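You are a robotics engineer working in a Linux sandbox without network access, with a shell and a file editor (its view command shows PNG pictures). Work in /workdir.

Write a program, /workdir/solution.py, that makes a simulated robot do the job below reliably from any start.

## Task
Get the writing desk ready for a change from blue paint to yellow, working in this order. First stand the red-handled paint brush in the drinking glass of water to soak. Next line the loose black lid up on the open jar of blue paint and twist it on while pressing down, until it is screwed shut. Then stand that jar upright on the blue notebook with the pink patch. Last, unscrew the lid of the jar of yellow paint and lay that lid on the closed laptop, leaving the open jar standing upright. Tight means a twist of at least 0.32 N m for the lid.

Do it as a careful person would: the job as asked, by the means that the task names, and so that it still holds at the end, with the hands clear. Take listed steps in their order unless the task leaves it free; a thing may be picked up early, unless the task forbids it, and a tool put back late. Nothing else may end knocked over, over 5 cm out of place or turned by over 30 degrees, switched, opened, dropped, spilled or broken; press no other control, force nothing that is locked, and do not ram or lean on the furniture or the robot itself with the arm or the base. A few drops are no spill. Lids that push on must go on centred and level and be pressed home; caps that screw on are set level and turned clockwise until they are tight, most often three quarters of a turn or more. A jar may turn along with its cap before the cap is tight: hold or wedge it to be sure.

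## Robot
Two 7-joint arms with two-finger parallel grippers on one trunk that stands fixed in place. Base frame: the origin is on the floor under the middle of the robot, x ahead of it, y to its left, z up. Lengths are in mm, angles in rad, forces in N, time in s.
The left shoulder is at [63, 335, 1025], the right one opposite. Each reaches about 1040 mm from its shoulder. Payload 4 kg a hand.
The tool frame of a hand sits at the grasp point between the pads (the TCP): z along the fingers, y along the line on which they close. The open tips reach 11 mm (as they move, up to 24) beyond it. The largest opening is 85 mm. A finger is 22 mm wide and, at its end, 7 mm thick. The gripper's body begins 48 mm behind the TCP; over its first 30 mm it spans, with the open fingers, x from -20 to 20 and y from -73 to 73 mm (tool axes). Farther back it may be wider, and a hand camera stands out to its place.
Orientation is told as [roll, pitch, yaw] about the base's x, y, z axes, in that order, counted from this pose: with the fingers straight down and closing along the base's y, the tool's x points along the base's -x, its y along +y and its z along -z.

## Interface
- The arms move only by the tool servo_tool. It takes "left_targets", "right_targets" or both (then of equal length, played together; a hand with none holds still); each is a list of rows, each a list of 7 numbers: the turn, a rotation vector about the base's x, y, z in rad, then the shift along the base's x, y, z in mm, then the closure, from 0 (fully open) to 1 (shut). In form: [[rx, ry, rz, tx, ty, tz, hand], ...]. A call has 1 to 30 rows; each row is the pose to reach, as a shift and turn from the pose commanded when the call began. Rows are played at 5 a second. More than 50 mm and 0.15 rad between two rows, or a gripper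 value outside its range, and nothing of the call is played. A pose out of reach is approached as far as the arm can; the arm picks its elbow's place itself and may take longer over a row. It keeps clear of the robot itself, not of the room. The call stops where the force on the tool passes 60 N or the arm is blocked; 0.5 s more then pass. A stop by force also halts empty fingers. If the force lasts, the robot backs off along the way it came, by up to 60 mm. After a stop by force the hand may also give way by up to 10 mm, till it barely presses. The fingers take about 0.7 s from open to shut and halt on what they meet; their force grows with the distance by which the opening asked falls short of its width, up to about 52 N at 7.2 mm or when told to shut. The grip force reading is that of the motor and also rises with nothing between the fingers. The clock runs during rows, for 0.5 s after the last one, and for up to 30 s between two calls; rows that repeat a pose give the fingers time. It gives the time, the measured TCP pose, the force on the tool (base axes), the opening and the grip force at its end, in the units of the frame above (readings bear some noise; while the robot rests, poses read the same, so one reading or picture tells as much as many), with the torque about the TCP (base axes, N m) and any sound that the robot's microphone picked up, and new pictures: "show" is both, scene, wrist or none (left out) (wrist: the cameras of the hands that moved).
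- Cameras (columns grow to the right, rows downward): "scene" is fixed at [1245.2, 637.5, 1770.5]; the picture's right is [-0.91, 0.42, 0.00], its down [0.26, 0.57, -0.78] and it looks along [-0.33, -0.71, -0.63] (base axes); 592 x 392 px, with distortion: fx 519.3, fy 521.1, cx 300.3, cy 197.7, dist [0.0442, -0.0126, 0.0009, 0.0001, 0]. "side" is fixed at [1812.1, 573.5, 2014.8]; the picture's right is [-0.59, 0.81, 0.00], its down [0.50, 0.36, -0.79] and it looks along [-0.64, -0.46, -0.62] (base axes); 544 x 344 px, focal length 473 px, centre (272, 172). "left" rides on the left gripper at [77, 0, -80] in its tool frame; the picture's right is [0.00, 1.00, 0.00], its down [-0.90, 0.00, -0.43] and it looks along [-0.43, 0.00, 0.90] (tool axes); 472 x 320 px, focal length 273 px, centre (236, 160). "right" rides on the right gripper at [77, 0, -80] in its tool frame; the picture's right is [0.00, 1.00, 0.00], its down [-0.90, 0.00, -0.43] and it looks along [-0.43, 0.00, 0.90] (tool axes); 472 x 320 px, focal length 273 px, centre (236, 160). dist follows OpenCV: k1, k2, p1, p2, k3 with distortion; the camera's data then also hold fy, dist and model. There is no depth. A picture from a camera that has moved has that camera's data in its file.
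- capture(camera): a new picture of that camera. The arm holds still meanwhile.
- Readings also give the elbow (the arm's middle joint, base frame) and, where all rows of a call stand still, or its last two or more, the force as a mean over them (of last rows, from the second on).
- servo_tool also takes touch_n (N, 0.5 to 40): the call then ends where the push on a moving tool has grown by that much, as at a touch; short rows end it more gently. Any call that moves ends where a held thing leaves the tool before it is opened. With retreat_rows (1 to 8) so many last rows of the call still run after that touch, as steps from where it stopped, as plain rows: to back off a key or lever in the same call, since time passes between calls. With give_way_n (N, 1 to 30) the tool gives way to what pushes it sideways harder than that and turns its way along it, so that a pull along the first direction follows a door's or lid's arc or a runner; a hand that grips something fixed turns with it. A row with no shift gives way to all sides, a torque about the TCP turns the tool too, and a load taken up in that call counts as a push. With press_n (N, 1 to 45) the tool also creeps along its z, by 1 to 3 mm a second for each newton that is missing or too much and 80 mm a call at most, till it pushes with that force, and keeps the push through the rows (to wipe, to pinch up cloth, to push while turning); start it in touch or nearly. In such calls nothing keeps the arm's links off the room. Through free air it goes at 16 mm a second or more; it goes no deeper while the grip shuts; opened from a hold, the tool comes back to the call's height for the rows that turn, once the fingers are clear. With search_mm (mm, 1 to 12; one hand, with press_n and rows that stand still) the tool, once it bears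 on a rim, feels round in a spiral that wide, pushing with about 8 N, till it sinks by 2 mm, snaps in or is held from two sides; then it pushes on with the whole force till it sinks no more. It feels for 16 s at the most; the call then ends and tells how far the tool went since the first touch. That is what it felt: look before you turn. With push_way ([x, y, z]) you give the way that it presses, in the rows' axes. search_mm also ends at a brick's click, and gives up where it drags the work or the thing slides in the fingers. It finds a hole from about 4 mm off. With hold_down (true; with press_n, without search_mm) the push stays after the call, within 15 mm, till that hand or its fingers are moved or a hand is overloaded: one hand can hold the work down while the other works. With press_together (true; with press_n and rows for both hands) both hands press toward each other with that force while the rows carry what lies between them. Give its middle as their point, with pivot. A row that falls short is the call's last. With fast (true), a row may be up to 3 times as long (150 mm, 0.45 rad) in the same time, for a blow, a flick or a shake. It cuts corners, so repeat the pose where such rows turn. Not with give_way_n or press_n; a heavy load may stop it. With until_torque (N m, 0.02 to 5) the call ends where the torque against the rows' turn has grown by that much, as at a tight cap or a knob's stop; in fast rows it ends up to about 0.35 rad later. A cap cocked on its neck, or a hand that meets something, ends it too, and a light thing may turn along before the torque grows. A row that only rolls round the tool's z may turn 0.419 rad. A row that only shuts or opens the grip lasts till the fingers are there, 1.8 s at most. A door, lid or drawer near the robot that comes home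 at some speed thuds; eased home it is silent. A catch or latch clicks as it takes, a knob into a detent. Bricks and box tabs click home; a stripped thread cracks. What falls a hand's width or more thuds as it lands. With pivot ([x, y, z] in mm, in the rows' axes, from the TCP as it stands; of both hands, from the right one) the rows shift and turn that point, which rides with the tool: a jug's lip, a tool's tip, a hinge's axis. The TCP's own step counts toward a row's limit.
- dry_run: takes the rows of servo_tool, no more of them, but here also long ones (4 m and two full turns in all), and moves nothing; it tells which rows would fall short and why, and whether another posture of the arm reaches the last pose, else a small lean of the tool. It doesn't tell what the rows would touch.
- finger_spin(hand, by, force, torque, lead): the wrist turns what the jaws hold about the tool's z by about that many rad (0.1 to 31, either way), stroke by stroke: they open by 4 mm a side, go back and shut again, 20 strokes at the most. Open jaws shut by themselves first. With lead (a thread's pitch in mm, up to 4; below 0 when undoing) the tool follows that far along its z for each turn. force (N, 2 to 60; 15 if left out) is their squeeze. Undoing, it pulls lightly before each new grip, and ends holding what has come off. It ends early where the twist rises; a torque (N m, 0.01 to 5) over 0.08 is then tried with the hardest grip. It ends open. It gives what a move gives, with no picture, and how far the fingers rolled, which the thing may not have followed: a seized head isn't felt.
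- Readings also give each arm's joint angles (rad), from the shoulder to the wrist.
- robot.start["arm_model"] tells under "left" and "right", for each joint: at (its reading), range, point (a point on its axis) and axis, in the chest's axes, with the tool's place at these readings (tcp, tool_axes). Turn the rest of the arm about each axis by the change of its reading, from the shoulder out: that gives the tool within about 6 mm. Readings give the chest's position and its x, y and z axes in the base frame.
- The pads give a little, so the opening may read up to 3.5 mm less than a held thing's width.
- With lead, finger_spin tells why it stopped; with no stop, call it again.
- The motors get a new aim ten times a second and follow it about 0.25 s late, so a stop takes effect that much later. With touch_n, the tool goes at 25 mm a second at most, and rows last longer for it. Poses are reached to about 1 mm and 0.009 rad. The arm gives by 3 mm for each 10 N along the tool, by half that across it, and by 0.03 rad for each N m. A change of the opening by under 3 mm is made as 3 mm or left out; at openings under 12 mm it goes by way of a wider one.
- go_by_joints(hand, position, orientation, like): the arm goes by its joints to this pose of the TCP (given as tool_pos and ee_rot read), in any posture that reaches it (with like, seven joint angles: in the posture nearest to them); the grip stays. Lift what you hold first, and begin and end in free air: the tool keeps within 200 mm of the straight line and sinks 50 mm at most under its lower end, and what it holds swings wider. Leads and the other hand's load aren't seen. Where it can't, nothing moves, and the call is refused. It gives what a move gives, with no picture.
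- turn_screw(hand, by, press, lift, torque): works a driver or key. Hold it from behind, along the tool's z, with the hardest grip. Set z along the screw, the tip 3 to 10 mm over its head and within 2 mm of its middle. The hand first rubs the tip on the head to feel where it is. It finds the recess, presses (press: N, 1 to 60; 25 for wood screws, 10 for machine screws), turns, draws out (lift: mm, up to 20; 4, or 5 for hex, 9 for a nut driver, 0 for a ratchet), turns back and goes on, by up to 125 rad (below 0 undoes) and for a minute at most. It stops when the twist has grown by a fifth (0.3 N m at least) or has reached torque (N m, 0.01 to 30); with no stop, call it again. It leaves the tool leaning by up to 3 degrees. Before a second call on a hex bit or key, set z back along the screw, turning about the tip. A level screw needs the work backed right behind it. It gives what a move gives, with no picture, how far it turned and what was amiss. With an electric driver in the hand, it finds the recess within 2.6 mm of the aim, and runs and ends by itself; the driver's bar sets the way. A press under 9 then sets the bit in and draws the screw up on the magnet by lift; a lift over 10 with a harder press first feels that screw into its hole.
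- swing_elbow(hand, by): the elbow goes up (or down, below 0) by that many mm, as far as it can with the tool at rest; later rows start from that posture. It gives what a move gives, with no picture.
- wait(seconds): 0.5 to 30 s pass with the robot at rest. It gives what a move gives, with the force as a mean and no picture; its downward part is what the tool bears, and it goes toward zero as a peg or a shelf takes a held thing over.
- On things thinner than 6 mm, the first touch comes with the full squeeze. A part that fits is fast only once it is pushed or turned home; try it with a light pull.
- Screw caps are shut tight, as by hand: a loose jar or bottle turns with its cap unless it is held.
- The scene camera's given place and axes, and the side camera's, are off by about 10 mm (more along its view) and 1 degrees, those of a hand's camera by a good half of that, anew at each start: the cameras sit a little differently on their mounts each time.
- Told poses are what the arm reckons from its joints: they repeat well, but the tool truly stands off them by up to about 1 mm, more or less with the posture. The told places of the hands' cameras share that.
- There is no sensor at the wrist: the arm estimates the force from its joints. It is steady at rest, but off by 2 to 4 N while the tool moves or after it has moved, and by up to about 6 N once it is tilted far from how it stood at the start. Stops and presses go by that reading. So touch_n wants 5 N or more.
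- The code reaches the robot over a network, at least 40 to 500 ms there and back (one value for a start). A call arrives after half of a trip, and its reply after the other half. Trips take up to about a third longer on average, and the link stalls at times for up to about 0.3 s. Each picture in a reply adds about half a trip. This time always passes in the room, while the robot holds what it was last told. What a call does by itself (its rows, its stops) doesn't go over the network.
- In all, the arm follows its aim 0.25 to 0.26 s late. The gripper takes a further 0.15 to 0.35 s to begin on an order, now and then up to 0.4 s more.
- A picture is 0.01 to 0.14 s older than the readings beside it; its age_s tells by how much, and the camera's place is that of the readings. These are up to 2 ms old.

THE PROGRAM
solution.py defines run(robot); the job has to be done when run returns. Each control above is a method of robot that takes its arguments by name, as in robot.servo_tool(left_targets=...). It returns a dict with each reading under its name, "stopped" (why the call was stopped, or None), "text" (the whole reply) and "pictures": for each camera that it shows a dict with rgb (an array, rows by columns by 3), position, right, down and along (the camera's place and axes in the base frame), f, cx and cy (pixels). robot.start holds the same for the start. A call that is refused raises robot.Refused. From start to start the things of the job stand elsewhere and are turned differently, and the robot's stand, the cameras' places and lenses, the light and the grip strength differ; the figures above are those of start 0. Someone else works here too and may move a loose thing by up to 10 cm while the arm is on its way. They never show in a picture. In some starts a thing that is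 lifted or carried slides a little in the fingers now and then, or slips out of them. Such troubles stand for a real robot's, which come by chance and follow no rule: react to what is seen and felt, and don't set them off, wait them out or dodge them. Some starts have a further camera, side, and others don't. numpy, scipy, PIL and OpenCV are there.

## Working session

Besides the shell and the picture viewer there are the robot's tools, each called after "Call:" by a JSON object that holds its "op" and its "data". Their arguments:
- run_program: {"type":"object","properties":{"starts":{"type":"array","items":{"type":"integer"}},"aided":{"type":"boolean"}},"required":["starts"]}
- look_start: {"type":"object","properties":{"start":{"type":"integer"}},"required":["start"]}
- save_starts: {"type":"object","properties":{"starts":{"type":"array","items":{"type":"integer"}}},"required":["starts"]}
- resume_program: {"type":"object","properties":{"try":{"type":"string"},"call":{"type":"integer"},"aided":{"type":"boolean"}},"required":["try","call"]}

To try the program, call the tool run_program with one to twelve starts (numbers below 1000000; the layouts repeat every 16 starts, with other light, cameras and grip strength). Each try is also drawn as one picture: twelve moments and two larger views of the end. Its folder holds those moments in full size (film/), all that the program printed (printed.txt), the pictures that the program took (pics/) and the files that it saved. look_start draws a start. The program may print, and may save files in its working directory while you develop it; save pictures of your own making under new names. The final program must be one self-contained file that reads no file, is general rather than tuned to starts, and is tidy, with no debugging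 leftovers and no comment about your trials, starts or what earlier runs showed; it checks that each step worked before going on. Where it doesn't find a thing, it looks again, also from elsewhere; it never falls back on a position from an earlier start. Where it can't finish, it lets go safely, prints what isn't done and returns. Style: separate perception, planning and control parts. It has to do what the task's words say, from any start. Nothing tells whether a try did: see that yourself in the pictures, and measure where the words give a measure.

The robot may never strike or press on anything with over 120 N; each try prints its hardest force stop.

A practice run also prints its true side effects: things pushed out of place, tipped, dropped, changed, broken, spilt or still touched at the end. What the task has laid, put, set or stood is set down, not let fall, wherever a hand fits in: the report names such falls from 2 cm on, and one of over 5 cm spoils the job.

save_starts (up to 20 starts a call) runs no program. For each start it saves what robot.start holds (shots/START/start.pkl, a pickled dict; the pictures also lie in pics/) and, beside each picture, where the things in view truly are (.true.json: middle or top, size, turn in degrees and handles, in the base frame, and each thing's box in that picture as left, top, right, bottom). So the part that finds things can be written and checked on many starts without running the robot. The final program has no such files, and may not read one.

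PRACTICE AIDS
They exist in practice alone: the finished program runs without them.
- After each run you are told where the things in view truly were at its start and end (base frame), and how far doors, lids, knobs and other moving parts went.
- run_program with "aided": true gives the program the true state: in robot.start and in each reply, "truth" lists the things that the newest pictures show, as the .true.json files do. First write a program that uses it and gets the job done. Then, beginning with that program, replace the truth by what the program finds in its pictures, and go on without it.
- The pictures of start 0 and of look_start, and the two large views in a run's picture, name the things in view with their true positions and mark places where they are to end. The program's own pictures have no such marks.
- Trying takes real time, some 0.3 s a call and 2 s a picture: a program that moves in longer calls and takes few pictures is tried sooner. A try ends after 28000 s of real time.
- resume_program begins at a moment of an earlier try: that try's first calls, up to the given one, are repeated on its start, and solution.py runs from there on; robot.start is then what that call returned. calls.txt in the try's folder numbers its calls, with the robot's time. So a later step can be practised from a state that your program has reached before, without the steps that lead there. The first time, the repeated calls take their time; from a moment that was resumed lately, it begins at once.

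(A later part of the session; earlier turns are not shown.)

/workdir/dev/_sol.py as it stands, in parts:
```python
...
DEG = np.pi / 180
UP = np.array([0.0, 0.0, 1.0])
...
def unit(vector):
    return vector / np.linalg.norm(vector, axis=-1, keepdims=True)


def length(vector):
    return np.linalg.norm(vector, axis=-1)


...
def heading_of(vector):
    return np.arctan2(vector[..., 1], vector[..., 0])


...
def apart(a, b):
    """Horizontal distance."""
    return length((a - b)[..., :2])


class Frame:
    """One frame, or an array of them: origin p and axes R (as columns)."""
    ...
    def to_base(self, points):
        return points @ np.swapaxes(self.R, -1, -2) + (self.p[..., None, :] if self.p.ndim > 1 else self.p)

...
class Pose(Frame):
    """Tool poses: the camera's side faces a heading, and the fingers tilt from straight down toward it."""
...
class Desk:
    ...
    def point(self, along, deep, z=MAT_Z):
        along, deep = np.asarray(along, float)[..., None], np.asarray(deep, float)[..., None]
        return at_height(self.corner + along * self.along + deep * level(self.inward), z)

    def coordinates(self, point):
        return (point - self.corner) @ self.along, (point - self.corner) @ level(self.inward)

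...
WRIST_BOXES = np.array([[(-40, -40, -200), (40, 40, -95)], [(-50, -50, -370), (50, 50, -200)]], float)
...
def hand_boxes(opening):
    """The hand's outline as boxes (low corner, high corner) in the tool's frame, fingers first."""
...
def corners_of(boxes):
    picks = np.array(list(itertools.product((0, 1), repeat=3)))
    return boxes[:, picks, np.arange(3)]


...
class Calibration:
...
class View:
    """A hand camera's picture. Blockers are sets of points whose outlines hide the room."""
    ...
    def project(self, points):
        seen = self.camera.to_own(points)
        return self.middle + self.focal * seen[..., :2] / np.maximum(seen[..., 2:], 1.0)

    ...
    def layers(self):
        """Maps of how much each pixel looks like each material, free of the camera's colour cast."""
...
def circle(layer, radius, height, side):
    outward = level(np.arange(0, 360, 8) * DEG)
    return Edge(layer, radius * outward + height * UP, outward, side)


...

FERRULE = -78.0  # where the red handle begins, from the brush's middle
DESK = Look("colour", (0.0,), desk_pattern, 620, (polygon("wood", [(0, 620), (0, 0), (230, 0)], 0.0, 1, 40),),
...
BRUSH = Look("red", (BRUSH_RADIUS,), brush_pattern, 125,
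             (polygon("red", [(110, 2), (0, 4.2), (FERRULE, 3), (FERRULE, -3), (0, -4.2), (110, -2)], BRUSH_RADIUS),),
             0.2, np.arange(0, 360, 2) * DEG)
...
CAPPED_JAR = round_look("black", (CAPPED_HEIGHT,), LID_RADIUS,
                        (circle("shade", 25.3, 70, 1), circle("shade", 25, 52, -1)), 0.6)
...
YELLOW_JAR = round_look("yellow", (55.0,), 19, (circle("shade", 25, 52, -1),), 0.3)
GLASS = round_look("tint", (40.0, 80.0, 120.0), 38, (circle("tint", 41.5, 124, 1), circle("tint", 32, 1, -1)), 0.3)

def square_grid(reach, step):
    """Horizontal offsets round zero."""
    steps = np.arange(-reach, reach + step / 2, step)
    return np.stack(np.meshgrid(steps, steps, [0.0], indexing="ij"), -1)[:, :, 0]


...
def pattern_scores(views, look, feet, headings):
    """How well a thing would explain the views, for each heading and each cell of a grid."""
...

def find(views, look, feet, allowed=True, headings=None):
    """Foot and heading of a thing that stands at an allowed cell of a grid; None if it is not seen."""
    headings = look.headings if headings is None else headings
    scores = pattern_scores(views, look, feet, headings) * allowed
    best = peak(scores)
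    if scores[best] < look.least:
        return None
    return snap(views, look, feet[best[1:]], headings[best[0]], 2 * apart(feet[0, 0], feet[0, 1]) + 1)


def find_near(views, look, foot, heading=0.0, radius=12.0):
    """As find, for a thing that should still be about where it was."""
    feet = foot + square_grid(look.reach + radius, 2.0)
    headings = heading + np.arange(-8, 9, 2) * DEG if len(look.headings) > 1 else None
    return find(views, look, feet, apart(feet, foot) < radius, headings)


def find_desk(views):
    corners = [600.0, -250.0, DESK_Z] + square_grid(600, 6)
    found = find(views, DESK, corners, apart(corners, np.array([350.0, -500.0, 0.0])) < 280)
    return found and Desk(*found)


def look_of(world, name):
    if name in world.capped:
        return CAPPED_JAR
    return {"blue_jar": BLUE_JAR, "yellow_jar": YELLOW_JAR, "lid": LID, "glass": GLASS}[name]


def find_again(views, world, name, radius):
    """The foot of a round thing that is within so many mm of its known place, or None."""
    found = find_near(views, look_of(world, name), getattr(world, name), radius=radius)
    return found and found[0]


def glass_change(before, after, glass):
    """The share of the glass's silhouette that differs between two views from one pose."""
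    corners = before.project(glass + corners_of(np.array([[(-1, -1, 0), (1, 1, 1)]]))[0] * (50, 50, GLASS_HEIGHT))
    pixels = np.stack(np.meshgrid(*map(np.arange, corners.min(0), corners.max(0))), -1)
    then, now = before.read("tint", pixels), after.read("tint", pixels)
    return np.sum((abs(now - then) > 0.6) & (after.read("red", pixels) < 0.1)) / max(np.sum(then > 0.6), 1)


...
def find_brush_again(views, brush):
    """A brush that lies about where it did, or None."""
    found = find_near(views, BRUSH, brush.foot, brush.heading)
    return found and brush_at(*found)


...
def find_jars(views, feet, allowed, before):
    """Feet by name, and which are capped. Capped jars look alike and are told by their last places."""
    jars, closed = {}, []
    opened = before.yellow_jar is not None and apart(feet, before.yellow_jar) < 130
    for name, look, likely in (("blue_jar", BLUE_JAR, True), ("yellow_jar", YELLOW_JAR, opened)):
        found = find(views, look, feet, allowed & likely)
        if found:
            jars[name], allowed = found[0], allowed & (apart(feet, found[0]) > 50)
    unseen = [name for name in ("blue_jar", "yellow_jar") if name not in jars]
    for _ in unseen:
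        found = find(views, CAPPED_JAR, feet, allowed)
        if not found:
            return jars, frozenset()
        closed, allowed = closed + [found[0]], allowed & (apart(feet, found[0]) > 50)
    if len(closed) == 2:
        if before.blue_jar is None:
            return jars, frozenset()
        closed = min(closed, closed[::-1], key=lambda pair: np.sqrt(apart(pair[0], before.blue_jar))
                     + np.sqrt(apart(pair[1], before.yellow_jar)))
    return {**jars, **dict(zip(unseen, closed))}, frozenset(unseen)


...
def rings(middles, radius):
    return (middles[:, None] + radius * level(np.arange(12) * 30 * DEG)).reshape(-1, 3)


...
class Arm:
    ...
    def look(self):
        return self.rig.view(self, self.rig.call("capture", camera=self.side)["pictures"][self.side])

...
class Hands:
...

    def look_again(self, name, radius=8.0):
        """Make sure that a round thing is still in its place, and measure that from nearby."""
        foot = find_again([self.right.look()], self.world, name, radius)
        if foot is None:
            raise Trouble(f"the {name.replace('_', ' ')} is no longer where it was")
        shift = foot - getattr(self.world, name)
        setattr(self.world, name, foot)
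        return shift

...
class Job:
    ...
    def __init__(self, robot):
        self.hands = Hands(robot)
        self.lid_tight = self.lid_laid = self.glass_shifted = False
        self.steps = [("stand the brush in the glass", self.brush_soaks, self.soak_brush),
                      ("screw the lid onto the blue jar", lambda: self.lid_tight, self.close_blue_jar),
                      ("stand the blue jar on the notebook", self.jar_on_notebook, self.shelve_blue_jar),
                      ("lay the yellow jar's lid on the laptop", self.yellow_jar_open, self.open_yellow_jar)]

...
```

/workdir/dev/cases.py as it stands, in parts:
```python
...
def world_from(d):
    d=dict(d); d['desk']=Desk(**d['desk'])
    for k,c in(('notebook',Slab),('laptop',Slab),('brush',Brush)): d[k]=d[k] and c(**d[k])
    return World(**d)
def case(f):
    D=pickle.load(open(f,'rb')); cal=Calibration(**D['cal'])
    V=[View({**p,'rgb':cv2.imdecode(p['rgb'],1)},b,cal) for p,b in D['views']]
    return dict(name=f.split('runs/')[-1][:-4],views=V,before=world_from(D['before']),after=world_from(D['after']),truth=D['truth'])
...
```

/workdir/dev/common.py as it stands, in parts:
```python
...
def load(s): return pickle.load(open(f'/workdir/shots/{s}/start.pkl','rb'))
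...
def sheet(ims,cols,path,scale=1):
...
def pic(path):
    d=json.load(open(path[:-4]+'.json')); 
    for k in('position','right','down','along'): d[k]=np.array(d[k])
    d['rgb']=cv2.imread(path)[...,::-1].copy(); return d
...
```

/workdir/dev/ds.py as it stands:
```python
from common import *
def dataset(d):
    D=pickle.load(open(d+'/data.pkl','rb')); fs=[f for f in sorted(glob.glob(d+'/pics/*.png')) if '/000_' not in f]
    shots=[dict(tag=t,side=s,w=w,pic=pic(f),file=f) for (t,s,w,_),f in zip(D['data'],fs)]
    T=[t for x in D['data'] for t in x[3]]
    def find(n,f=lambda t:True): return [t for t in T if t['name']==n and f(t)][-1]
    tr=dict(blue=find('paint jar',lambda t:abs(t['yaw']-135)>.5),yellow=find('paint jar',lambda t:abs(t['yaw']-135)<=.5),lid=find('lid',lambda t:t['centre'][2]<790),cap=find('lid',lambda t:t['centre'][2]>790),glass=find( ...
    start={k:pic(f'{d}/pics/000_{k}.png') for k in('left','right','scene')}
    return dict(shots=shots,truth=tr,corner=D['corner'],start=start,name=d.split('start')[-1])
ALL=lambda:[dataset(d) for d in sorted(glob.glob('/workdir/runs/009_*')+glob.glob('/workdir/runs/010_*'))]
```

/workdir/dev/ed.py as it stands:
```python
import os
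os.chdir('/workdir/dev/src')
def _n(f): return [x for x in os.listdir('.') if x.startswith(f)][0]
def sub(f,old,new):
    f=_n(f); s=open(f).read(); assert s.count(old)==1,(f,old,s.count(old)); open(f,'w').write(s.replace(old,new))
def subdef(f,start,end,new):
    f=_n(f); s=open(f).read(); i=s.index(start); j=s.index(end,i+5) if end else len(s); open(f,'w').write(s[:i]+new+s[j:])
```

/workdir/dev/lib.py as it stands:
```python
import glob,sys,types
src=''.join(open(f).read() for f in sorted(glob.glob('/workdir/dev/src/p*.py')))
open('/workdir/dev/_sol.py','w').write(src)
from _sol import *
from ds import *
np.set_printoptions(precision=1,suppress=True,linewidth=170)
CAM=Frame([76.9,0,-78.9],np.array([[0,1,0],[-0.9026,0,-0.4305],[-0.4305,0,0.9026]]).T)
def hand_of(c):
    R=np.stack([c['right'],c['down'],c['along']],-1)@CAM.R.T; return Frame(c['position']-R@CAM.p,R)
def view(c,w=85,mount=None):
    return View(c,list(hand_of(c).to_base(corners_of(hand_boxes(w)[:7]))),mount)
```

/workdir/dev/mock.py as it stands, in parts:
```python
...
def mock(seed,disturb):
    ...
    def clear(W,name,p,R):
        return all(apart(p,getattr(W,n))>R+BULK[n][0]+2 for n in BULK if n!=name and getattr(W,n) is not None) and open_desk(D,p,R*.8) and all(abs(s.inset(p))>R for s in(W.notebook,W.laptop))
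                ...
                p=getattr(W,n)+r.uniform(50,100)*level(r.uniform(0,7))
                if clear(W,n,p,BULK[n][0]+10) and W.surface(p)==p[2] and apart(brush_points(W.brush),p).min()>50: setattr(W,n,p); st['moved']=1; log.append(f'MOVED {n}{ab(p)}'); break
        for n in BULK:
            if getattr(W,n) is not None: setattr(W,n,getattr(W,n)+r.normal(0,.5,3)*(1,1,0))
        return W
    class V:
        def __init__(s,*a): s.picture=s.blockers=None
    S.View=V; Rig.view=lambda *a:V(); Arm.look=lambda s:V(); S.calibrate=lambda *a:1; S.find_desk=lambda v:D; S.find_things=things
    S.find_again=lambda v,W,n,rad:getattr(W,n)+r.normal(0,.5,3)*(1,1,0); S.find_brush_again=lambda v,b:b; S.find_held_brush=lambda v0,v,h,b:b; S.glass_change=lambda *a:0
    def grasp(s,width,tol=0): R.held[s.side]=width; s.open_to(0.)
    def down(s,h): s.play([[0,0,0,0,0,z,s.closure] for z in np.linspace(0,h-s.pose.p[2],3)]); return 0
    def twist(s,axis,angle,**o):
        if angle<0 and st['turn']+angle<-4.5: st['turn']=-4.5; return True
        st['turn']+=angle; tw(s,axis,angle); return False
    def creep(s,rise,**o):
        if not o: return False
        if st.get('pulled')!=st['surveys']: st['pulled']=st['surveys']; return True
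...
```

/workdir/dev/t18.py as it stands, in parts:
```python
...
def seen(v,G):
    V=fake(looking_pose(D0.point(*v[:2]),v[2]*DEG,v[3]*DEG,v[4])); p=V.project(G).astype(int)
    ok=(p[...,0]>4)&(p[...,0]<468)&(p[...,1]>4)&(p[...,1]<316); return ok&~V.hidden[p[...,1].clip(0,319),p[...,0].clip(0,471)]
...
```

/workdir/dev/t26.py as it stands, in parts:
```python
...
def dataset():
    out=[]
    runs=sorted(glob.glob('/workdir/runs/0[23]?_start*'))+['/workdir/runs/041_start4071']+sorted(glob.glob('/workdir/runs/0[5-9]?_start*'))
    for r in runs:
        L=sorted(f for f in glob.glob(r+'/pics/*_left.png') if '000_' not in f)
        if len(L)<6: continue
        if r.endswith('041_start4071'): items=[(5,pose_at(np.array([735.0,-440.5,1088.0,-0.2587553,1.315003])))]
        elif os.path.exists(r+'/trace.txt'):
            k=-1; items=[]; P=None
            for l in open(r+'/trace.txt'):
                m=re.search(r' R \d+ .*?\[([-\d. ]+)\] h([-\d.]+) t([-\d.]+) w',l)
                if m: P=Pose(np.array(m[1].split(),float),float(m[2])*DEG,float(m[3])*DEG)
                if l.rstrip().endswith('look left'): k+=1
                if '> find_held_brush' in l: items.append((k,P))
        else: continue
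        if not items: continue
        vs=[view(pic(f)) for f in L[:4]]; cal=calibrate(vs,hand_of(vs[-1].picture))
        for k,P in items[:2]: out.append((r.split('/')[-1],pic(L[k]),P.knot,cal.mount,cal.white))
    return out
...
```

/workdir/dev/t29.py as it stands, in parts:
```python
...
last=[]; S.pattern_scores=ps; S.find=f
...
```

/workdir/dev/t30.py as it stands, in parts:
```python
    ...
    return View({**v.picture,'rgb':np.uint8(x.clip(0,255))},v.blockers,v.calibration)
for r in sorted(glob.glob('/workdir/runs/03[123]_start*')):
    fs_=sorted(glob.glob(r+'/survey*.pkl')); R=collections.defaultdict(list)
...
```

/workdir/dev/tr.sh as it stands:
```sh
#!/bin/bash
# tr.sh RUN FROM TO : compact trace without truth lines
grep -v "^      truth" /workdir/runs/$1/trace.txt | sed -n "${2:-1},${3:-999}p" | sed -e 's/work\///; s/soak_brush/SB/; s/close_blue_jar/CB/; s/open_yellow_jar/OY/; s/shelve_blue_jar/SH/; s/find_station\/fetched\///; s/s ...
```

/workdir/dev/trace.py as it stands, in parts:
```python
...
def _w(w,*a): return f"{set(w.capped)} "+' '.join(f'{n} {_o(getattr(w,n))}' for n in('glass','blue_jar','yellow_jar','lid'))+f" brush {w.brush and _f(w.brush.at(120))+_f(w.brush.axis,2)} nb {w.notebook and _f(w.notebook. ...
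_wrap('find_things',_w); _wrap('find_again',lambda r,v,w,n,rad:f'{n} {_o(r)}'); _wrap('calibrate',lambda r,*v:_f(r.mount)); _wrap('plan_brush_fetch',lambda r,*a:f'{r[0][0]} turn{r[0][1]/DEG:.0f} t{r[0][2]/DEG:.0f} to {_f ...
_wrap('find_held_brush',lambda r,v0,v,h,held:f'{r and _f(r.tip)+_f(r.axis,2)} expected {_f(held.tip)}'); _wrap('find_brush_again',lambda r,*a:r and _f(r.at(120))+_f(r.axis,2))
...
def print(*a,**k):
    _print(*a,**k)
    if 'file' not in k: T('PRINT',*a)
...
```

```bash
cd /workdir/dev; cat > t31.py <<'E'
from cases import *
from common import sheet
rows=[]
for f,where in (('033_start3263/survey05','blue_jar'),('032_start3195/survey05','blue_jar'),('033_start3263/survey02',(40,68)),('031_start3008/survey02',(50,160))):
    c=case('/workdir/runs/'+f+'.pkl'); W=c['after']; p=getattr(W,where) if isinstance(where,str) else W.desk.point(*where,772)
    for v in c['views'][:6]:
        u=v.project(p+72*UP).astype(int); im=v.picture['rgb'].copy(); L=np.uint8(np.dstack([np.nan_to_num(v.layers['black'],nan=.4)]*3)*255)
        for q in v.project(rings((p+72*UP)[None],25.5)):
            for x in(im,L): cv2.circle(x,tuple(np.int32(q.clip(-999,999))),1,(255,0,0),-1)
        pad=lambda x:np.pad(x,((60,60),(60,60),(0,0)))[u[1]:u[1]+120,u[0]:u[0]+120] if 0<=u[0]<472 and 0<=u[1]<320 else np.zeros((120,120,3),np.uint8)
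        rows.append(np.hstack([pad(im),pad(L)]))
sheet(rows,6,'/workdir/view/a.png',1.25)
E
python3 t31.py
```

```text
(no output)
```

View /workdir/view/a.png

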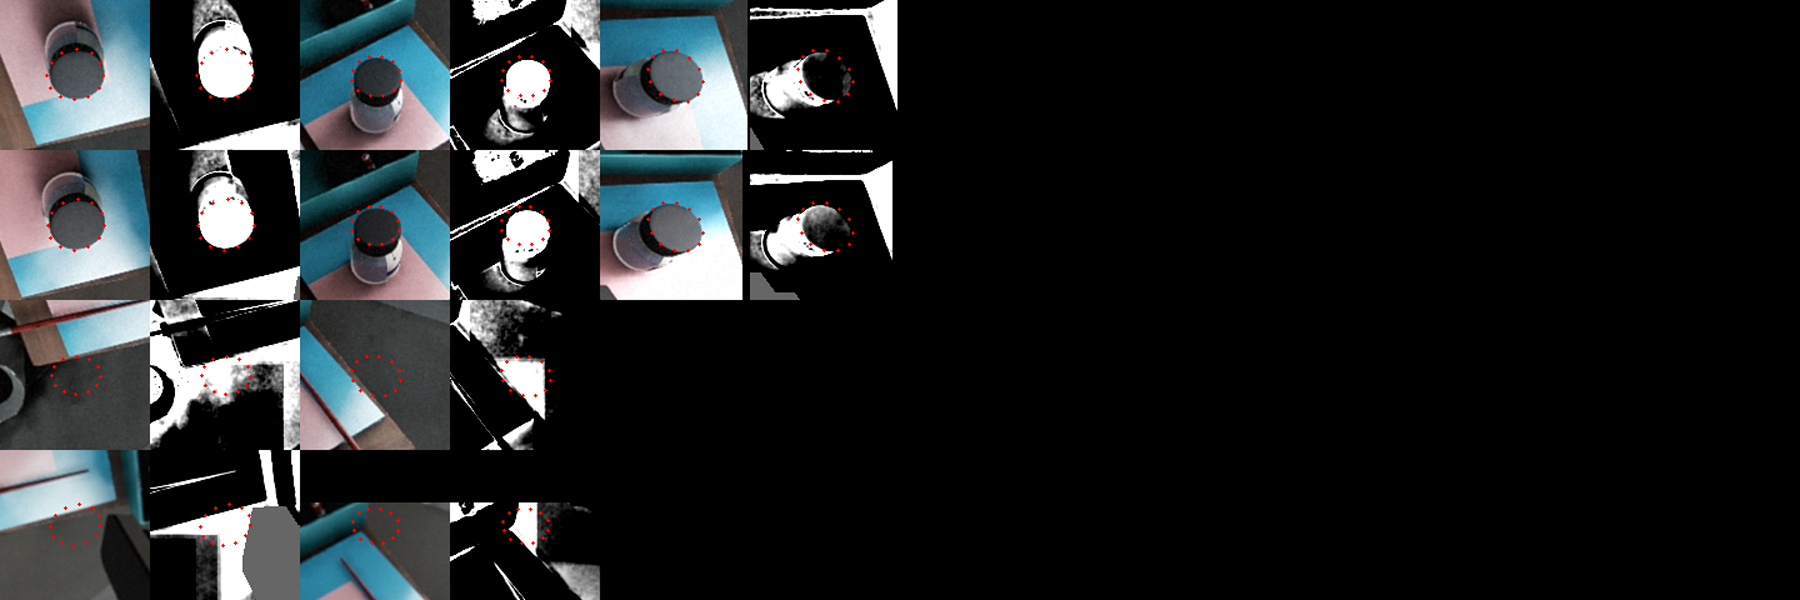

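```bash
cd /workdir/dev; python3 - <<'E'
from ed import *
sub('p2','''    unseen = [name for name in ("blue_jar", "yellow_jar") if name not in jars]
    for _ in unseen:
        found = find(views, CAPPED_JAR, feet, allowed)
''','''    unseen = [name for name in ("blue_jar", "yellow_jar") if name not in jars]
    trust = np.where(before.desk.coordinates(feet)[0] < 70, 0.7, 1.0)  # the floor past the desk's end looks black too
    for name in before.capped:
        trust[apart(feet, getattr(before, name)) < 15] = 1.3
    for _ in unseen:
        found = find(views, CAPPED_JAR, feet, allowed * trust)
''')
sub('p2','''def find(views, look, feet, allowed=True, headings=None):
    """Foot and heading of a thing that stands at an allowed cell of a grid; None if it is not seen."""
    headings = look.headings if headings is None else headings
    scores = pattern_scores(views, look, feet, headings) * allowed
''','''def find(views, look, feet, weights=1.0, headings=None):
    """Foot and heading of a thing that stands at one of a grid's weighted cells; None if it is not seen."""
    headings = look.headings if headings is None else headings
    scores = pattern_scores(views, look, feet, headings) * weights
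''')
sub('p2','circle("tint", 32, 1, -1)), 0.3)','circle("tint", 32, 1, -1)), 0.25)')
E
cat > t32.py <<'E'
"""margins of the close looks"""
from cases import *
from common import pic
import _sol as S, re, collections
PS=S.pattern_scores; F=S.find; log=[]; last=[]
def ps(*a): last[:]=[PS(*a)]; return last[0]
def f(views,look,feet,allowed=True,headings=None):
    r=F(views,look,feet,allowed,headings); log.append((last[0]*allowed).max()); return r
S.pattern_scores=ps; S.find=f; rng=np.random.default_rng(0)
def degrade(rgb,blur=1.,noise=3,sat=.85):
    x=cv2.GaussianBlur(np.float32(rgb),(0,0),blur); m=x.mean(-1,keepdims=True)
    return np.uint8((m+sat*(x-m)+rng.normal(0,noise,x.shape)).clip(0,255))
ALLR=collections.defaultdict(list)
for r in sorted(glob.glob('/workdir/runs/03[123]_start*')):
    L=sorted(x for x in glob.glob(r+'/pics/*_right.png') if '000_' not in x); k=-1; P={}; n=0; W=None
    for l in open(r+'/trace.txt'):
        m=re.search(r' ([LR]) \d+ .*?\[([-\d. ]+)\] h([-\d.]+) t([-\d.]+) w([\d.]+)',l)
        if m: P[m[1]]=Pose(np.array(m[2].split(),float),float(m[3])*DEG,float(m[4])*DEG),float(m[5])
        if l.rstrip().endswith('look right'): k+=1; who=l.split()[1].split('/')
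        if '> find_things' in l: n+=1; D=pickle.load(open(f'{r}/survey{n:02d}.pkl','rb')); cal=Calibration(**D['cal']); W=world_from(D['after'])
        m=re.search(r'> find_again (\w+) \[([-\d. ]+)\]',l); b=re.search(r'> find_brush_again \[',l)
        if not(m or b): continue
        c=pic(L[k]); B=[*P['R'][0].to_base(corners_of(hand_boxes(P['R'][1])[:7])),*P['L'][0].to_base(corners_of(np.r_[hand_boxes(P['L'][1]),WRIST_BOXES]))]
        out=[]
        for rgb in(c['rgb'],degrade(c['rgb'])):
            v=View({**c,'rgb':rgb},B,cal); log.clear()
            if m:
                foot=np.array(m[2].split(),float); w=replace(W,**{m[1]:foot}); 
                if 'shelve_blue_jar' in who: w.capped=w.capped|{'blue_jar'}
                g=find_again([v],w,m[1],8.); out+=[log[0],-1 if g is None else length(g-foot)]
            else: g=find_brush_again([v],W.brush); out+=[log[0],-1 if g is None else 0]
        key=(m[1]+('C' if m[1] in w.capped else '') if m else 'brush')+' '+who[-3]
        ALLR[key].append((*out,r[-4:]))
for k,v in ALLR.items():
    print(k,len(v),'lowest',[(f'{a[0]:.2f}',f'{a[2]:.2f}',a[4]) for a in sorted(v)[:4]],'median %.2f'%np.median([a[0] for a in v]),'degraded min %.2f err max %.1f'%(min(a[2] for a in v),max(a[3] for a in v)))
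E
export OMP_NUM_THREADS=1; python3 -c "import lib"; (python3 t32.py > /tmp/a.txt 2>&1 & sleep 5; python3 t29.py 1.0 3 0.85 '03[123]_start*' > /tmp/b.txt 2>&1; wait); cat /tmp/a.txt; echo; cat /tmp/b.txt
```

```text
blue_jar take 15 lowest [('0.94', '0.83', '3178'), ('0.97', '0.91', '3263'), ('0.99', '0.98', '3061'), ('1.00', '0.94', '3110')] median 1.00 degraded min 0.83 err max 1.8
brush soak_brush 17 lowest [('0.59', '0.50', '3008'), ('0.64', '0.53', '3110'), ('0.66', '0.57', '3026'), ('0.66', '0.55', '3246')] median 0.68 degraded min 0.50 err max 0.0
blue_jar hold_jar 60 lowest [('0.56', '0.54', '3127'), ('0.91', '0.76', '3127'), ('0.92', '0.79', '3127'), ('0.95', '0.85', '3127')] median 0.99 degraded min 0.54 err max 12.8
lid take 40 lowest [('0.00', '0.00', '3127'), ('0.00', '0.00', '3127'), ('0.00', '0.00', '3127'), ('0.89', '0.88', '3044')] median 0.98 degraded min 0.00 err max 5.8
blue_jarC take 17 lowest [('0.63', '0.67', '3044'), ('0.71', '0.78', '3026'), ('0.74', '0.70', '3212'), ('0.75', '0.75', '3091')] median 0.80 degraded min 0.67 err max 0.3
yellow_jarC hold_jar 30 lowest [('0.82', '0.84', '3110'), ('0.83', '0.89', '3195'), ('0.85', '0.80', '3178'), ('0.85', '0.87', '3229')] median 0.93 degraded min 0.80 err max 1.8
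glass take 1 lowest [('0.60', '0.52', '3044')] median 0.60 degraded min 0.52 err max 0.3

3008 s0.36 NOTK 73 LAPP 75 BRUH 30 LIDD 92/43 LIDK 106 CAPR 84 BLUR 71/0 YELR 92/1 GLAS 37 STAD 78/4
3026 s0.50 NOTK 73 LAPP 87 BRUH 46 LIDD 95/36 LIDK 78 CAPR 82 BLUR 93/1 YELR 93/1 GLAS 30 STAD 65/17
3044 s0.46 NOTK 72 LAPP 86 BRUH 43 LIDD 92/48 LIDK 87 CAPR 76 BLUR 77/3 YELR 97/1 GLAS 33 STAD 83/9 06blue_jar:new
3061 s0.37 NOTK 74 LAPP 89 BRUH 35 LIDD 95/42 LIDK 89 CAPR 86 BLUR 92/1 YELR 84/0 GLAS 33 STAD 75/12 04glass:4
3073 s0.49 NOTK 75 LAPP 81 BRUH 45 LIDD 95/39 LIDK 92 CAPR 86 BLUR 75/1 YELR 97/2 GLAS 36 STAD 76/4
3110 s0.35 NOTK 70 LAPP 80 BRUH 31 LIDD 93/43 LIDK 82 CAPR 78 BLUR 92/0 YELR 84/0 GLAS 34 STAD 55/15
3161 s0.50 NOTK 69 LAPP 79 BRUH 47 LIDD 93/43 LIDK 90 CAPR 83 BLUR 85/3 YELR 84/1 GLAS 40 STAD 77/4
3178 s0.47 NOTK 72 LAPP 74 BRUH 41 LIDD 94/43 LIDK 87 CAPR 83 BLUR 94/1 YELR 91/0 GLAS 32 STAD 75/11
3195 s0.43 NOTK 75 LAPP 86 BRUH 39 LIDD 92/39 LIDK 85 CAPR 78 BLUR 85/0 YELR 91/1 GLAS 37 STAD 77/4 02brush:17
3229 s0.50 NOTK 72 LAPP 84 BRUH 45 LIDD 91/42 LIDK 70 CAPR 78 BLUR 94/0 YELR 95/1 GLAS 34 STAD 72/15
3091 s0.39 NOTK 75 LAPP 79 BRUH 36 LIDD 92/34 LIDK 80 CAPR 87 BLUR 94/1 YELR 97/1 GLAS 34 STAD 80/9
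3127 s0.43 NOTK 93 LAPP 75 BRUH 43 LIDD 81 LIDK 0 CAPR 88 BLUR 90 YELR 0/1 GLAS 36 STAD 78/7
3144 s0.41 NOTK 73 LAPP 80 BRUH 38 LIDD 93/44 LIDK 83 CAPR 68 BLUR 92/0 YELR 89/0 GLAS 36 STAD 82/10
3212 s0.38 NOTK 74 LAPP 87 BRUH 33 LIDD 93/32 LIDK 97 CAPR 86 BLUR 96/1 YELR 95/2 GLAS 34 STAD 74/16
3246 s0.45 NOTK 71 LAPP 75 BRUH 43 LIDD 95/47 LIDK 72 CAPR 84 BLUR 76/1 YELR 92/0 GLAS 37 STAD 88/13
3263 s0.42 NOTK 73 LAPP 65 BRUH 37 LIDD 93/37 LIDK 93 CAPR 78 BLUR 96/1 YELR 96/1 GLAS 34 STAD 75/15 06blue_jar:new
```

```bash
cd /workdir/dev; python3 - <<'E'
from ed import *
subdef('p2','def find_near(','def find_desk(','''def find_near(views, look, foot, heading, within):
    """As find, for a thing that is expected within so many mm of a place; None if it shows better farther off."""
    feet = foot + square_grid(look.reach + 3 * within, 2.0)
    headings = heading + np.arange(-8, 9, 2) * DEG if len(look.headings) > 1 else None
    found = find(views, look, feet, EXPECTED * (apart(feet, foot) < 3 * within), headings)
    return found if found and apart(found[0], foot) < within else None


''')
subdef('p2','def find_again(','def glass_change(','''def find_again(views, world, name):
    """The foot of a round thing that is about where it was, or None."""
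    found = find_near(views, look_of(world, name), getattr(world, name), 0.0, 11.0)
    return found and found[0]


''')
sub('p2','find_near(views, BRUSH, brush.foot, brush.heading)','find_near(views, BRUSH, brush.foot, brush.heading, 18.0)')
sub('p2','getattr(before, name)) < 15] = 1.3','getattr(before, name)) < 15] = EXPECTED')
sub('p2','''FERRULE = -78.0''','''EXPECTED = 1.3  # a score counts so much more where the thing was last seen
FERRULE = -78.0''')
sub('p5','def look_again(self, name, radius=8.0):','def look_again(self, name):')
sub('p5','self.world, name, radius)','self.world, name)')
E
sed -i "s/lambda r,v,w,n,rad:/lambda r,v,w,n:/" trace.py; sed -i 's/S.find_again=lambda v,W,n,rad:/S.find_again=lambda v,W,n:/' mock.py
sed -i 's/find_again(\[v\],w,m\[1\],8.)/find_again([v],w,m[1])/; s/out+=\[log\[0\],-1 if g is None else length(g-foot)\]/out+=[log[0],99 if g is None else length(g-foot)]/; s/out+=\[log\[0\],-1 if g is None else 0\]/out+=[log[0],99 if g is None else length(g.foot-W.brush.foot)]/; s/03\[123\]_start\*/03[123]_start???[!7]/' t32.py; sed -i "s/err max %.1f'%(min(a\[2\] for a in v),max(a\[3\] for a in v))/err max %.1f, clean %.1f'%(min(a[2] for a in v),max(a[3] for a in v),max(a[1] for a in v))/" t32.py
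export OMP_NUM_THREADS=1; time python3 t32.py
```

```text
blue_jar take 15 lowest [('1.22', '1.09', '3178'), ('1.27', '1.17', '3263'), ('1.29', '1.27', '3061'), ('1.29', '1.23', '3110')] median 1.30 degraded min 1.09 err max 1.9, clean 0.3
brush soak_brush 16 lowest [('0.76', '0.65', '3008'), ('0.83', '0.69', '3110'), ('0.86', '0.74', '3026'), ('0.86', '0.71', '3246')] median 0.89 degraded min 0.65 err max 15.4, clean 15.4
blue_jar hold_jar 30 lowest [('1.24', '1.08', '3008'), ('1.25', '1.08', '3008'), ('1.26', '1.10', '3073'), ('1.26', '1.17', '3026')] median 1.29 degraded min 1.08 err max 0.8, clean 0.6
lid take 25 lowest [('1.18', '1.17', '3195'), ('1.21', '1.21', '3044'), ('1.22', '1.22', '3229'), ('1.22', '1.22', '3144')] median 1.25 degraded min 1.17 err max 10.7, clean 10.1
blue_jarC take 17 lowest [('0.82', '0.87', '3044'), ('0.93', '1.02', '3026'), ('0.96', '0.90', '3212'), ('1.02', '0.94', '3073')] median 1.04 degraded min 0.87 err max 5.4, clean 99.0
yellow_jarC hold_jar 30 lowest [('1.07', '1.09', '3110'), ('1.08', '1.15', '3195'), ('1.11', '1.05', '3178'), ('1.11', '1.14', '3229')] median 1.21 degraded min 1.05 err max 3.1, clean 1.3
glass take 1 lowest [('0.82', '0.71', '3044')] median 0.82 degraded min 0.71 err max 9.7, clean 6.2
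real	0m16.187s
user	0m15.754s
sys	0m0.322s
```

```bash
cd /workdir/dev; python3 - <<'E'
from ed import *
subdef('p2','def find_near(','def find_desk(','''def find_near(views, look, foot, heading, radius):
    """As find, for a thing that should still be about where it was."""
    feet = foot + square_grid(look.reach + radius, 2.0)
    headings = heading + np.arange(-8, 9, 2) * DEG if len(look.headings) > 1 else None
    weight = EXPECTED if look is CAPPED_JAR else 1.0
    return find(views, look, feet, weight * (apart(feet, foot) < radius), headings)


''')
sub('p2','getattr(world, name), 0.0, 11.0)','getattr(world, name), 0.0, 8.0)')
sub('p2','brush.heading, 18.0)','brush.heading, 12.0)')
sub('p2','''EXPECTED = 1.3  # a score counts so much more where the thing was last seen''','''EXPECTED = 1.3  # a jar's lid may shine in the lamp's light, so its score counts more where it was last seen''')
E
export OMP_NUM_THREADS=1; python3 t32.py; cat > t33.py <<'E'
from cases import *
for r in sorted(glob.glob('/workdir/runs/03[123]_start*')):
    o=[]
    for l in open(r+'/trace.txt'):
        if 'find_brush_again' in l or '> find_things' in l and not o: o.append(l.split('brush')[-1].strip()[:48])
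    print(r[-4:],o[:2])
E
python3 t33.py
```

```text
blue_jar take 15 lowest [('0.94', '0.83', '3178'), ('0.97', '0.89', '3263'), ('0.99', '0.98', '3061'), ('1.00', '0.94', '3110')] median 1.00 degraded min 0.83 err max 1.8, clean 0.2
brush soak_brush 16 lowest [('0.59', '0.50', '3008'), ('0.64', '0.53', '3110'), ('0.66', '0.57', '3026'), ('0.66', '0.55', '3246')] median 0.68 degraded min 0.50 err max 15.3, clean 15.6
blue_jar hold_jar 30 lowest [('0.95', '0.83', '3008'), ('0.96', '0.82', '3008'), ('0.97', '0.85', '3073'), ('0.97', '0.91', '3026')] median 0.99 degraded min 0.82 err max 1.0, clean 1.1
lid take 25 lowest [('0.89', '0.88', '3044'), ('0.91', '0.90', '3229'), ('0.91', '0.90', '3195'), ('0.91', '0.90', '3026')] median 0.95 degraded min 0.88 err max 0.3, clean 2.5
blue_jarC take 17 lowest [('0.82', '0.87', '3044'), ('0.93', '1.02', '3026'), ('0.96', '0.90', '3212'), ('0.98', '0.98', '3091')] median 1.05 degraded min 0.87 err max 0.3, clean 0.3
yellow_jarC hold_jar 30 lowest [('1.07', '1.09', '3110'), ('1.08', '1.16', '3195'), ('1.11', '1.04', '3178'), ('1.11', '1.13', '3229')] median 1.21 degraded min 1.04 err max 1.8, clean 1.6
glass take 1 lowest [('0.60', '0.52', '3044')] median 0.60 degraded min 0.52 err max 0.3, clean 0.1
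3008 ['[468.8 -530.9 776.2][0.73 -0.68 0.00] nb [542.0 ', '_again [468.3 -531.5 776.2][0.71 -0.71 0.00] 0.2']
3026 ['[468.8 -530.3 776.2][0.71 -0.71 0.00] nb [540.5 ', '_again [467.4 -531.9 776.2][0.71 -0.70 0.00] 0.2']
3044 ['[504.5 -496.3 776.2][0.71 -0.70 0.00] nb [576.0 ', '_again [502.0 -497.1 776.2][0.71 -0.71 0.00] 0.2']
3061 ['[394.1 -458.4 776.2][0.73 -0.68 0.00] nb [469.0 ', '_again [396.2 -460.3 776.2][0.71 -0.71 0.00] 0.2']
3073 ['[468.2 -533.0 776.2][0.71 -0.70 0.00] nb [540.8 ', '_again [467.1 -531.4 776.2][0.71 -0.70 0.00] 0.2']
3110 ['[470.0 -531.4 776.2][0.73 -0.68 0.00] nb [541.8 ', '_again [469.0 -531.4 776.2][0.69 -0.72 0.00] 0.2']
3161 ['[503.6 -494.7 776.2][0.71 -0.70 0.00] nb [576.3 ', '_again [501.7 -495.5 776.2][0.71 -0.71 0.00] 0.2']
3178 ['[467.8 -531.6 776.2][0.71 -0.71 0.00] nb [540.4 ', '_again [468.4 -530.5 776.2][0.70 -0.71 0.00] 0.2']
3195 ['[469.3 -530.9 776.2][0.73 -0.68 0.00] nb [541.7 ', '_again [467.2 -530.9 776.2][0.71 -0.71 0.00] 0.1']
3229 ['[504.0 -496.4 776.2][0.71 -0.71 0.00] nb [576.1 ', '_again [502.5 -495.7 776.2][0.71 -0.71 0.00] 0.2']
3091 ['[432.4 -495.3 776.2][0.73 -0.68 0.00] nb [505.5 ', '_again [432.1 -495.6 776.2][0.71 -0.71 0.00] 0.2']
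3127 ['[467.5 -529.4 776.2][0.72 -0.70 0.00] nb [540.1 ', '_again [467.3 -531.3 776.2][0.70 -0.71 0.00] 0.1']
3144 ['[470.4 -532.3 776.2][0.71 -0.71 0.00] nb [542.0 ', '_again [468.4 -531.7 776.2][0.70 -0.71 0.00] 0.2']
3212 ['[470.2 -531.7 776.2][0.73 -0.68 0.00] nb [542.1 ', '_again [468.8 -532.1 776.2][0.71 -0.71 0.00] 0.2']
3246 ['[434.2 -495.5 776.2][0.72 -0.70 0.00] nb [507.2 ', '_again [431.0 -495.6 776.2][0.71 -0.71 0.00] 0.2']
3263 ['[500.2 -494.4 776.2][0.73 -0.68 0.00] nb [575.9 ', '_again [503.1 -497.6 776.2][0.71 -0.71 0.00] 0.1']
```

```bash
cd /workdir/dev; python3 - <<'E'
from ed import *
sub('p2','brush.heading, 12.0)','brush.heading, 18.0)')
E
cat > fk.py <<'E'
from lib import *
M=pickle.load(open(sorted(glob.glob('/workdir/shots/*/start.pkl'))[0],'rb'))['arm_model']
def fk(q,side='right'):
    m=M[side]; R=np.eye(3); t=np.zeros(3); pts=[]
    for a,p,x,v in zip(m['at'],np.array(m['point']),np.array(m['axis']),q):
        pts.append(R@p+t+[0,0,1024.8]); Q=Rotation.from_rotvec(unit(x)*(v-a)).as_matrix(); t=R@(p-Q@p)+t; R=R@Q
    return Frame(R@m['tcp']+t+[0,0,1024.8],R@np.array(m['tool_axes']).T),pts[3],pts[5]
if __name__=='__main__':
    for q in ([0,.35,0,1.45,0,1.35,-.5],[.15,.4,0,1.55,0,.2,0],[.15,.4,0,1.55,0,.3,0],[.1,.4,0,1.5,0,.3,0],[-0.48,0.46,-0.66,1.42,-2.86,-1.35,2.43]):
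        f,e,w=fk(q); print(q,f.p,'h%.0f t%.0f'%((heading_of(f.R[:,1])+np.pi/2)/DEG,np.arctan2(f.R[2,0],-f.R[2,2])/DEG),'elbow',e,'wrist',w)
E
python3 fk.py; Q=1 ./tr.sh 031_start3026 18 34 | grep travel | sed -e 's/ F \[.*\] q/ q/' | cut -c1-150;  Q=1 ./tr.sh 033_start3127 36 56 | sed -e 's/ F \[.*\] q/ q/' | cut -c1-150; Q=1 ./tr.sh 032_start3073 112 135 | grep -v ">" | sed -e 's/ F \[.*\] q/ q/' | cut -c1-150
```

```text
[0, 0.35, 0, 1.45, 0, 1.35, -0.5] [ 507.8 -328.6 1039.2] h-29 t-0 elbow [ 204.2 -335.3 1420.1] wrist [ 510.4 -328.8 1348.6]
[0.15, 0.4, 0, 1.55, 0, 0.2, 0] [ 766.6 -221.8 1126.5] h9 t57 elbow [ 222.8 -310.8 1412.4] wrist [ 510.6 -260.7 1296. ]
[0.15, 0.4, 0, 1.55, 0, 0.3, 0] [ 748.6 -224.5 1101.5] h9 t51 elbow [ 222.8 -310.8 1412.4] wrist [ 510.6 -260.7 1296. ]
[0.1, 0.4, 0, 1.5, 0, 0.3, 0] [ 767.8 -257.6 1128.5] h6 t54 elbow [ 223.5 -318.9 1412.4] wrist [ 518.9 -282.7 1310.7]
[-0.48, 0.46, -0.66, 1.42, -2.86, -1.35, 2.43] [ 522.6 -356.4 1029.1] h-30 t0 elbow [ 219.4 -420.5 1403.6] wrist [ 520.4 -356.9 1338.6]
18 32.7 look_round/survey/travel/move R 9  [580.2 -463.6 1041.5] h30.3 t-0.1 w85.1 q [-0.4 0.6 -0.4 1.1 0.2 1.5 0.6] 
20 37.4 look_round/survey/travel/move R 20  [505.3 -297.2 1028.2] h-75.2 t44.9 w85.1 q [0.6 0.5 0.1 1.6 0.7 1.4 -2.1] 
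22 39.1 look_round/survey/travel/move R 5  [631.8 -302.1 1046.1] h-45.0 t45.2 w85.1 q [0.4 0.4 0.1 1.6 0.9 1.0 -1.7] 
24 42.0 look_round/survey/travel/move R 11  [749.4 -385.6 1057.3] h25.3 t22.1 w85.1 q [-0.5 0.8 -0.8 0.8 0.5 1.3 0.3] 
26 43.4 look_round/survey/travel/move R 3  [763.9 -293.1 1055.2] h10.1 t34.9 w85.1 q [-0.4 0.7 -0.7 1.2 0.5 0.8 -0.2] 
28 44.7 look_round/survey/travel/move R 3  [832.1 -221.1 1080.2] h14.6 t51.9 w85.1 q [-0.2 0.7 -0.6 1.3 0.6 0.4 -0.3] 
   > find_brush_again [467.3 -531.3 776.2][0.70 -0.71 0.00] 0.1s
33 66.0 SB/take_brush/approach/move R 19 {'touch_n': 12} [505.4 -571.2 796.8] h-44.9 t-0.2 w36.3 q [-0.3 0.8 0.4 1.6 -0.4 0.8 0.0] 
34 67.6 SB/take_brush/grasp/open_to R 2  [505.4 -571.2 797.0] h-44.9 t-0.1 w8.8 g52 q [-0.3 0.8 0.4 1.6 -0.4 0.8 0.0] 
35 68.8 SB/take_brush/move R 3  [506.4 -570.2 823.2] h-45.4 t-0.1 w8.8 q [-0.2 0.7 0.4 1.6 -0.4 0.9 0.0] 
36 75.6 SB/stand_brush/travel/move R 30  [661.5 -415.9 1055.9] h-35.0 t75.2 w8.8 q [0.9 0.6 0.9 2.1 -0.9 -0.5 0.1] 
37 79.9 SB/stand_brush/travel/move R 18  [734.0 -440.1 1087.1] h-14.9 t75.0 w8.8 q [0.3 0.5 0.5 2.0 -0.1 -0.6 -0.2] 
38 SB/stand_brush/watch_glass/look left
   > glass_change 0.000 0.0s
   > find_held_brush [-174.9 0.0 15.9][1.00 0.00 -0.01] expected [-175.0 -0.0 21.5] 0.7s
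39 84.3 SB/stand_brush/move R 5  [734.9 -452.8 1085.5] h-44.9 t74.4 w8.8 q [0.2 0.6 0.0 1.7 -1.4 -0.9 0.9] 
40 90.5 SB/stand_brush R 28 {'touch_n': 7} [734.2 -454.7 946.0] h-44.8 t74.6 w8.8 q [0.2 0.8 0.1 1.8 -1.2 -1.0 0.5] 
41 SB/stand_brush/watch_glass/look left
   > glass_change 0.092 0.0s
42 92.0 SB/stand_brush/release/open_to R 2  [734.3 -454.2 946.2] h-44.8 t74.6 w36.3 q [0.2 0.8 0.1 1.8 -1.2 -1.0 0.5] 
43 94.2 SB/stand_brush/release/move R 8  [672.9 -393.1 971.1] h-44.8 t74.6 w35.9 q [0.4 0.7 0.0 1.9 -1.3 -1.1 0.5] 
44 95.8 look_round/survey/open_to R 2  [672.9 -393.0 970.2] h-44.8 t74.6 w84.8 q [0.4 0.7 0.0 1.9 -1.3 -1.1 0.5] 
45 99.1 look_round/survey/stand_back/travel/move R 12  [520.0 -354.8 1030.4] h-30.0 t0.2 w84.8 q [-0.6 0.5 -0.8 1.4 -2.8 -1.4 2.4] 
46 109.2 look_round/survey/stand_back/jump R 0  [520.0 -354.5 1030.1] h-29.7 t0.0 w84.8 q [-0.1 0.4 0.0 1.4 -0.0 1.3 -0.5] 
47 110.0 look_round/survey/stand_back/jump/move R 1  [520.3 -355.4 1030.2] h-30.2 t-0.2 w84.8 q [-0.1 0.4 0.0 1.4 0.0 1.3 -0.5] 
48 look_round/survey/look left
49 112.6 look_round/survey/travel/move R 9  [582.2 -458.6 1042.0] h29.8 t0.1 w84.8 q [-0.3 0.6 -0.2 1.1 0.1 1.5 0.7] 
101 192.4 SB/stand_brush/travel/move R 15  [839.4 -362.2 1087.5] h-15.3 t74.8 w8.9 q [0.7 0.8 1.0 1.6 0.2 -0.3 -0.9] 
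102 SB/stand_brush/watch_glass/look left
103 194.5 SB/stand_brush/move R 3  [843.4 -369.3 1086.3] h-29.5 t73.3 w8.9 q [0.8 1.0 1.2 1.5 0.0 0.1 -0.9] 
104 200.9 SB/stand_brush R 29 {'touch_n': 7} [842.5 -369.8 945.3] h-30.1 t73.3 w8.9 q [0.8 1.3 1.2 1.5 -0.1 -0.1 -1.0] 
105 SB/stand_brush/watch_glass/look left
106 202.6 SB/stand_brush/release/open_to R 2  [842.4 -369.9 945.4] h-30.1 t73.2 w36.0 q [0.8 1.3 1.2 1.5 -0.1 -0.1 -1.0] 
107 207.4 SB/stand_brush/release/move R 8  [767.3 -326.6 971.5] h-30.4 t73.2 w36.0 q [0.8 0.9 0.8 1.8 -1.1 -0.4 0.2] 
108 209.2 look_round/survey/open_to R 2  [767.4 -326.6 971.3] h-30.4 t73.1 w85.2 q [0.8 0.9 0.8 1.8 -1.1 -0.4 0.2] 
109 214.7 look_round/survey/stand_back/travel/move R 11  [520.3 -354.8 1030.9] h-29.9 t0.2 w85.2 q [-0.7 0.6 -1.2 1.4 -2.6 -1.5 2.2] 
110 228.2 look_round/survey/stand_back/jump R 0  [520.2 -354.9 1030.3] h-29.9 t0.2 w85.2 q [-0.1 0.4 0.0 1.4 -0.0 1.3 -0.5] 
111 229.1 look_round/survey/stand_back/jump/move R 1  [519.4 -355.2 1029.6] h-30.2 t-0.2 w85.2 q [-0.1 0.4 0.0 1.4 -0.0 1.3 -0.5] 
112 look_round/survey/look left
113 231.6 look_round/survey/travel/move R 9  [582.9 -462.4 1042.1] h30.0 t-0.1 w85.2 q [-0.3 0.6 -0.2 1.1 0.1 1.5 0.7] 
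114 look_round/survey/look right
115 236.3 look_round/survey/travel/move R 19  [508.9 -298.8 1027.5] h-75.0 t45.2 w85.2 q [0.9 0.5 0.5 1.6 0.6 1.3 -2.0] 
116 look_round/survey/look right
117 238.1 look_round/survey/travel/move R 5  [636.0 -306.1 1045.3] h-45.0 t45.1 w85.2 q [0.7 0.5 0.4 1.6 0.7 0.9 -1.5] 
118 look_round/survey/look right
119 241.0 look_round/survey/travel/move R 11  [753.0 -390.9 1057.8] h25.3 t22.0 w85.2 q [-0.4 0.8 -0.6 0.8 0.3 1.3 0.4] 
120 look_round/survey/look right
121 242.4 look_round/survey/travel/move R 3  [770.1 -298.1 1055.5] h9.9 t34.8 w85.2 q [-0.3 0.6 -0.5 1.2 0.3 0.8 -0.0] 
```

```bash
cd /workdir/dev; cat > t34.py <<'E'
from fk import *
np.set_printoptions(precision=2)
def ik(T,q3,q0):
    def r(x):
        f=fk(np.insert(x,2,q3))[0]; return np.r_[f.p-T.p,300*Rotation.from_matrix(f.R@T.R.T).as_rotvec()]
    s=optimize.least_squares(r,np.delete(q0,2)); assert s.cost<1; return np.insert(s.x,2,q3)
for q6 in(.12,.3):
    N=np.array([.15,.4,0,1.55,0,q6,0]); T=fk(N)[0]; print('q6',q6,T.p)
    for way in(1,-1):
        q=N
        for q3 in way*np.arange(0.05,1.35,.1):
            q=ik(T,q3,q)
            if round(abs(q3)*100)%30!=5: continue
            o=''
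            for s in(0,1,-1):
                a=q+s*np.array([0,0,0,0,np.pi,0,-np.pi]); a[5]*=(-1)**abs(s)
                if abs(a[[4,6]]).max()>3.1: continue
                P=np.array([fk(x)[0].p for x in np.linspace(a,N,21)]); o+=f' | {a[4:]} dev {length(P-T.p).max():.0f} sink {T.p[2]-P[:,2].min():.0f}'
            print(q[:4],o)
E
python3 t34.py
```

```text
q6 0.12 [ 779.2  -219.91 1147.77]
[0.18 0.4  0.05 1.55]  | [-0.16  0.12  0.15] dev 0 sink 0 | [ 2.98 -0.12 -2.99] dev 37 sink 0
[0.39 0.41 0.35 1.56]  | [-0.88  0.18  0.79] dev 8 sink 7 | [ 2.26 -0.18 -2.35] dev 40 sink 0
[0.59 0.44 0.65 1.57]  | [-1.22  0.28  1.05] dev 26 sink 24 | [ 1.92 -0.28 -2.09] dev 46 sink 1
[0.76 0.51 0.95 1.57]  | [-1.42  0.43  1.15] dev 56 sink 51 | [ 1.72 -0.43 -1.99] dev 53 sink 1
[0.89 0.63 1.25 1.58]  | [-1.58  0.62  1.17] dev 101 sink 91 | [ 1.56 -0.62 -1.97] dev 68 sink 1
[ 0.12  0.4  -0.05  1.55]  | [ 0.16  0.12 -0.15] dev 0 sink 0 | [-2.98 -0.12  2.99] dev 38 sink 0
[-0.09  0.43 -0.35  1.54]  | [ 0.9   0.18 -0.8 ] dev 8 sink 8 | [-2.24 -0.18  2.34] dev 41 sink 0
[-0.27  0.48 -0.65  1.53]  | [ 1.25  0.3  -1.06] dev 29 sink 26 | [-1.89 -0.3   2.08] dev 47 sink 0
[-0.43  0.57 -0.95  1.53]  | [ 1.47  0.45 -1.16] dev 62 sink 56 | [-1.67 -0.45  1.98] dev 57 sink 0
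[-0.54  0.72 -1.25  1.52]  | [ 1.65  0.66 -1.17] dev 113 sink 98 | [-1.49 -0.66  1.97] dev 75 sink 0
q6 0.3 [ 748.62 -224.53 1101.52]
[0.18 0.4  0.05 1.55]  | [-0.07  0.3   0.06] dev 0 sink 0 | [ 3.07 -0.3  -3.08] dev 92 sink 0
[0.39 0.41 0.35 1.56]  | [-0.48  0.33  0.4 ] dev 5 sink 5 | [ 2.66 -0.33 -2.74] dev 92 sink 0
[0.59 0.44 0.65 1.57]  | [-0.82  0.4   0.67] dev 18 sink 17 | [ 2.33 -0.4  -2.47] dev 94 sink 0
[0.76 0.51 0.95 1.57]  | [-1.09  0.52  0.85] dev 43 sink 40 | [ 2.05 -0.52 -2.29] dev 97 sink 0
[0.89 0.63 1.25 1.58]  | [-1.32  0.7   0.97] dev 84 sink 75 | [ 1.82 -0.7  -2.17] dev 105 sink 0
[ 0.12  0.4  -0.05  1.55]  | [ 0.07  0.3  -0.06] dev 0 sink 0 | [-3.07 -0.3   3.08] dev 93 sink 0
[-0.09  0.43 -0.35  1.54]  | [ 0.49  0.33 -0.41] dev 5 sink 5 | [-2.65 -0.33  2.73] dev 93 sink 0
[-0.27  0.48 -0.65  1.53]  | [ 0.85  0.41 -0.69] dev 20 sink 19 | [-2.29 -0.41  2.45] dev 95 sink 0
[-0.43  0.57 -0.95  1.53]  | [ 1.15  0.55 -0.88] dev 48 sink 44 | [-1.99 -0.55  2.27] dev 99 sink 0
[-0.54  0.72 -1.25  1.52]  | [ 1.4   0.74 -0.98] dev 94 sink 82 | [-1.74 -0.74  2.16] dev 110 sink 0
```

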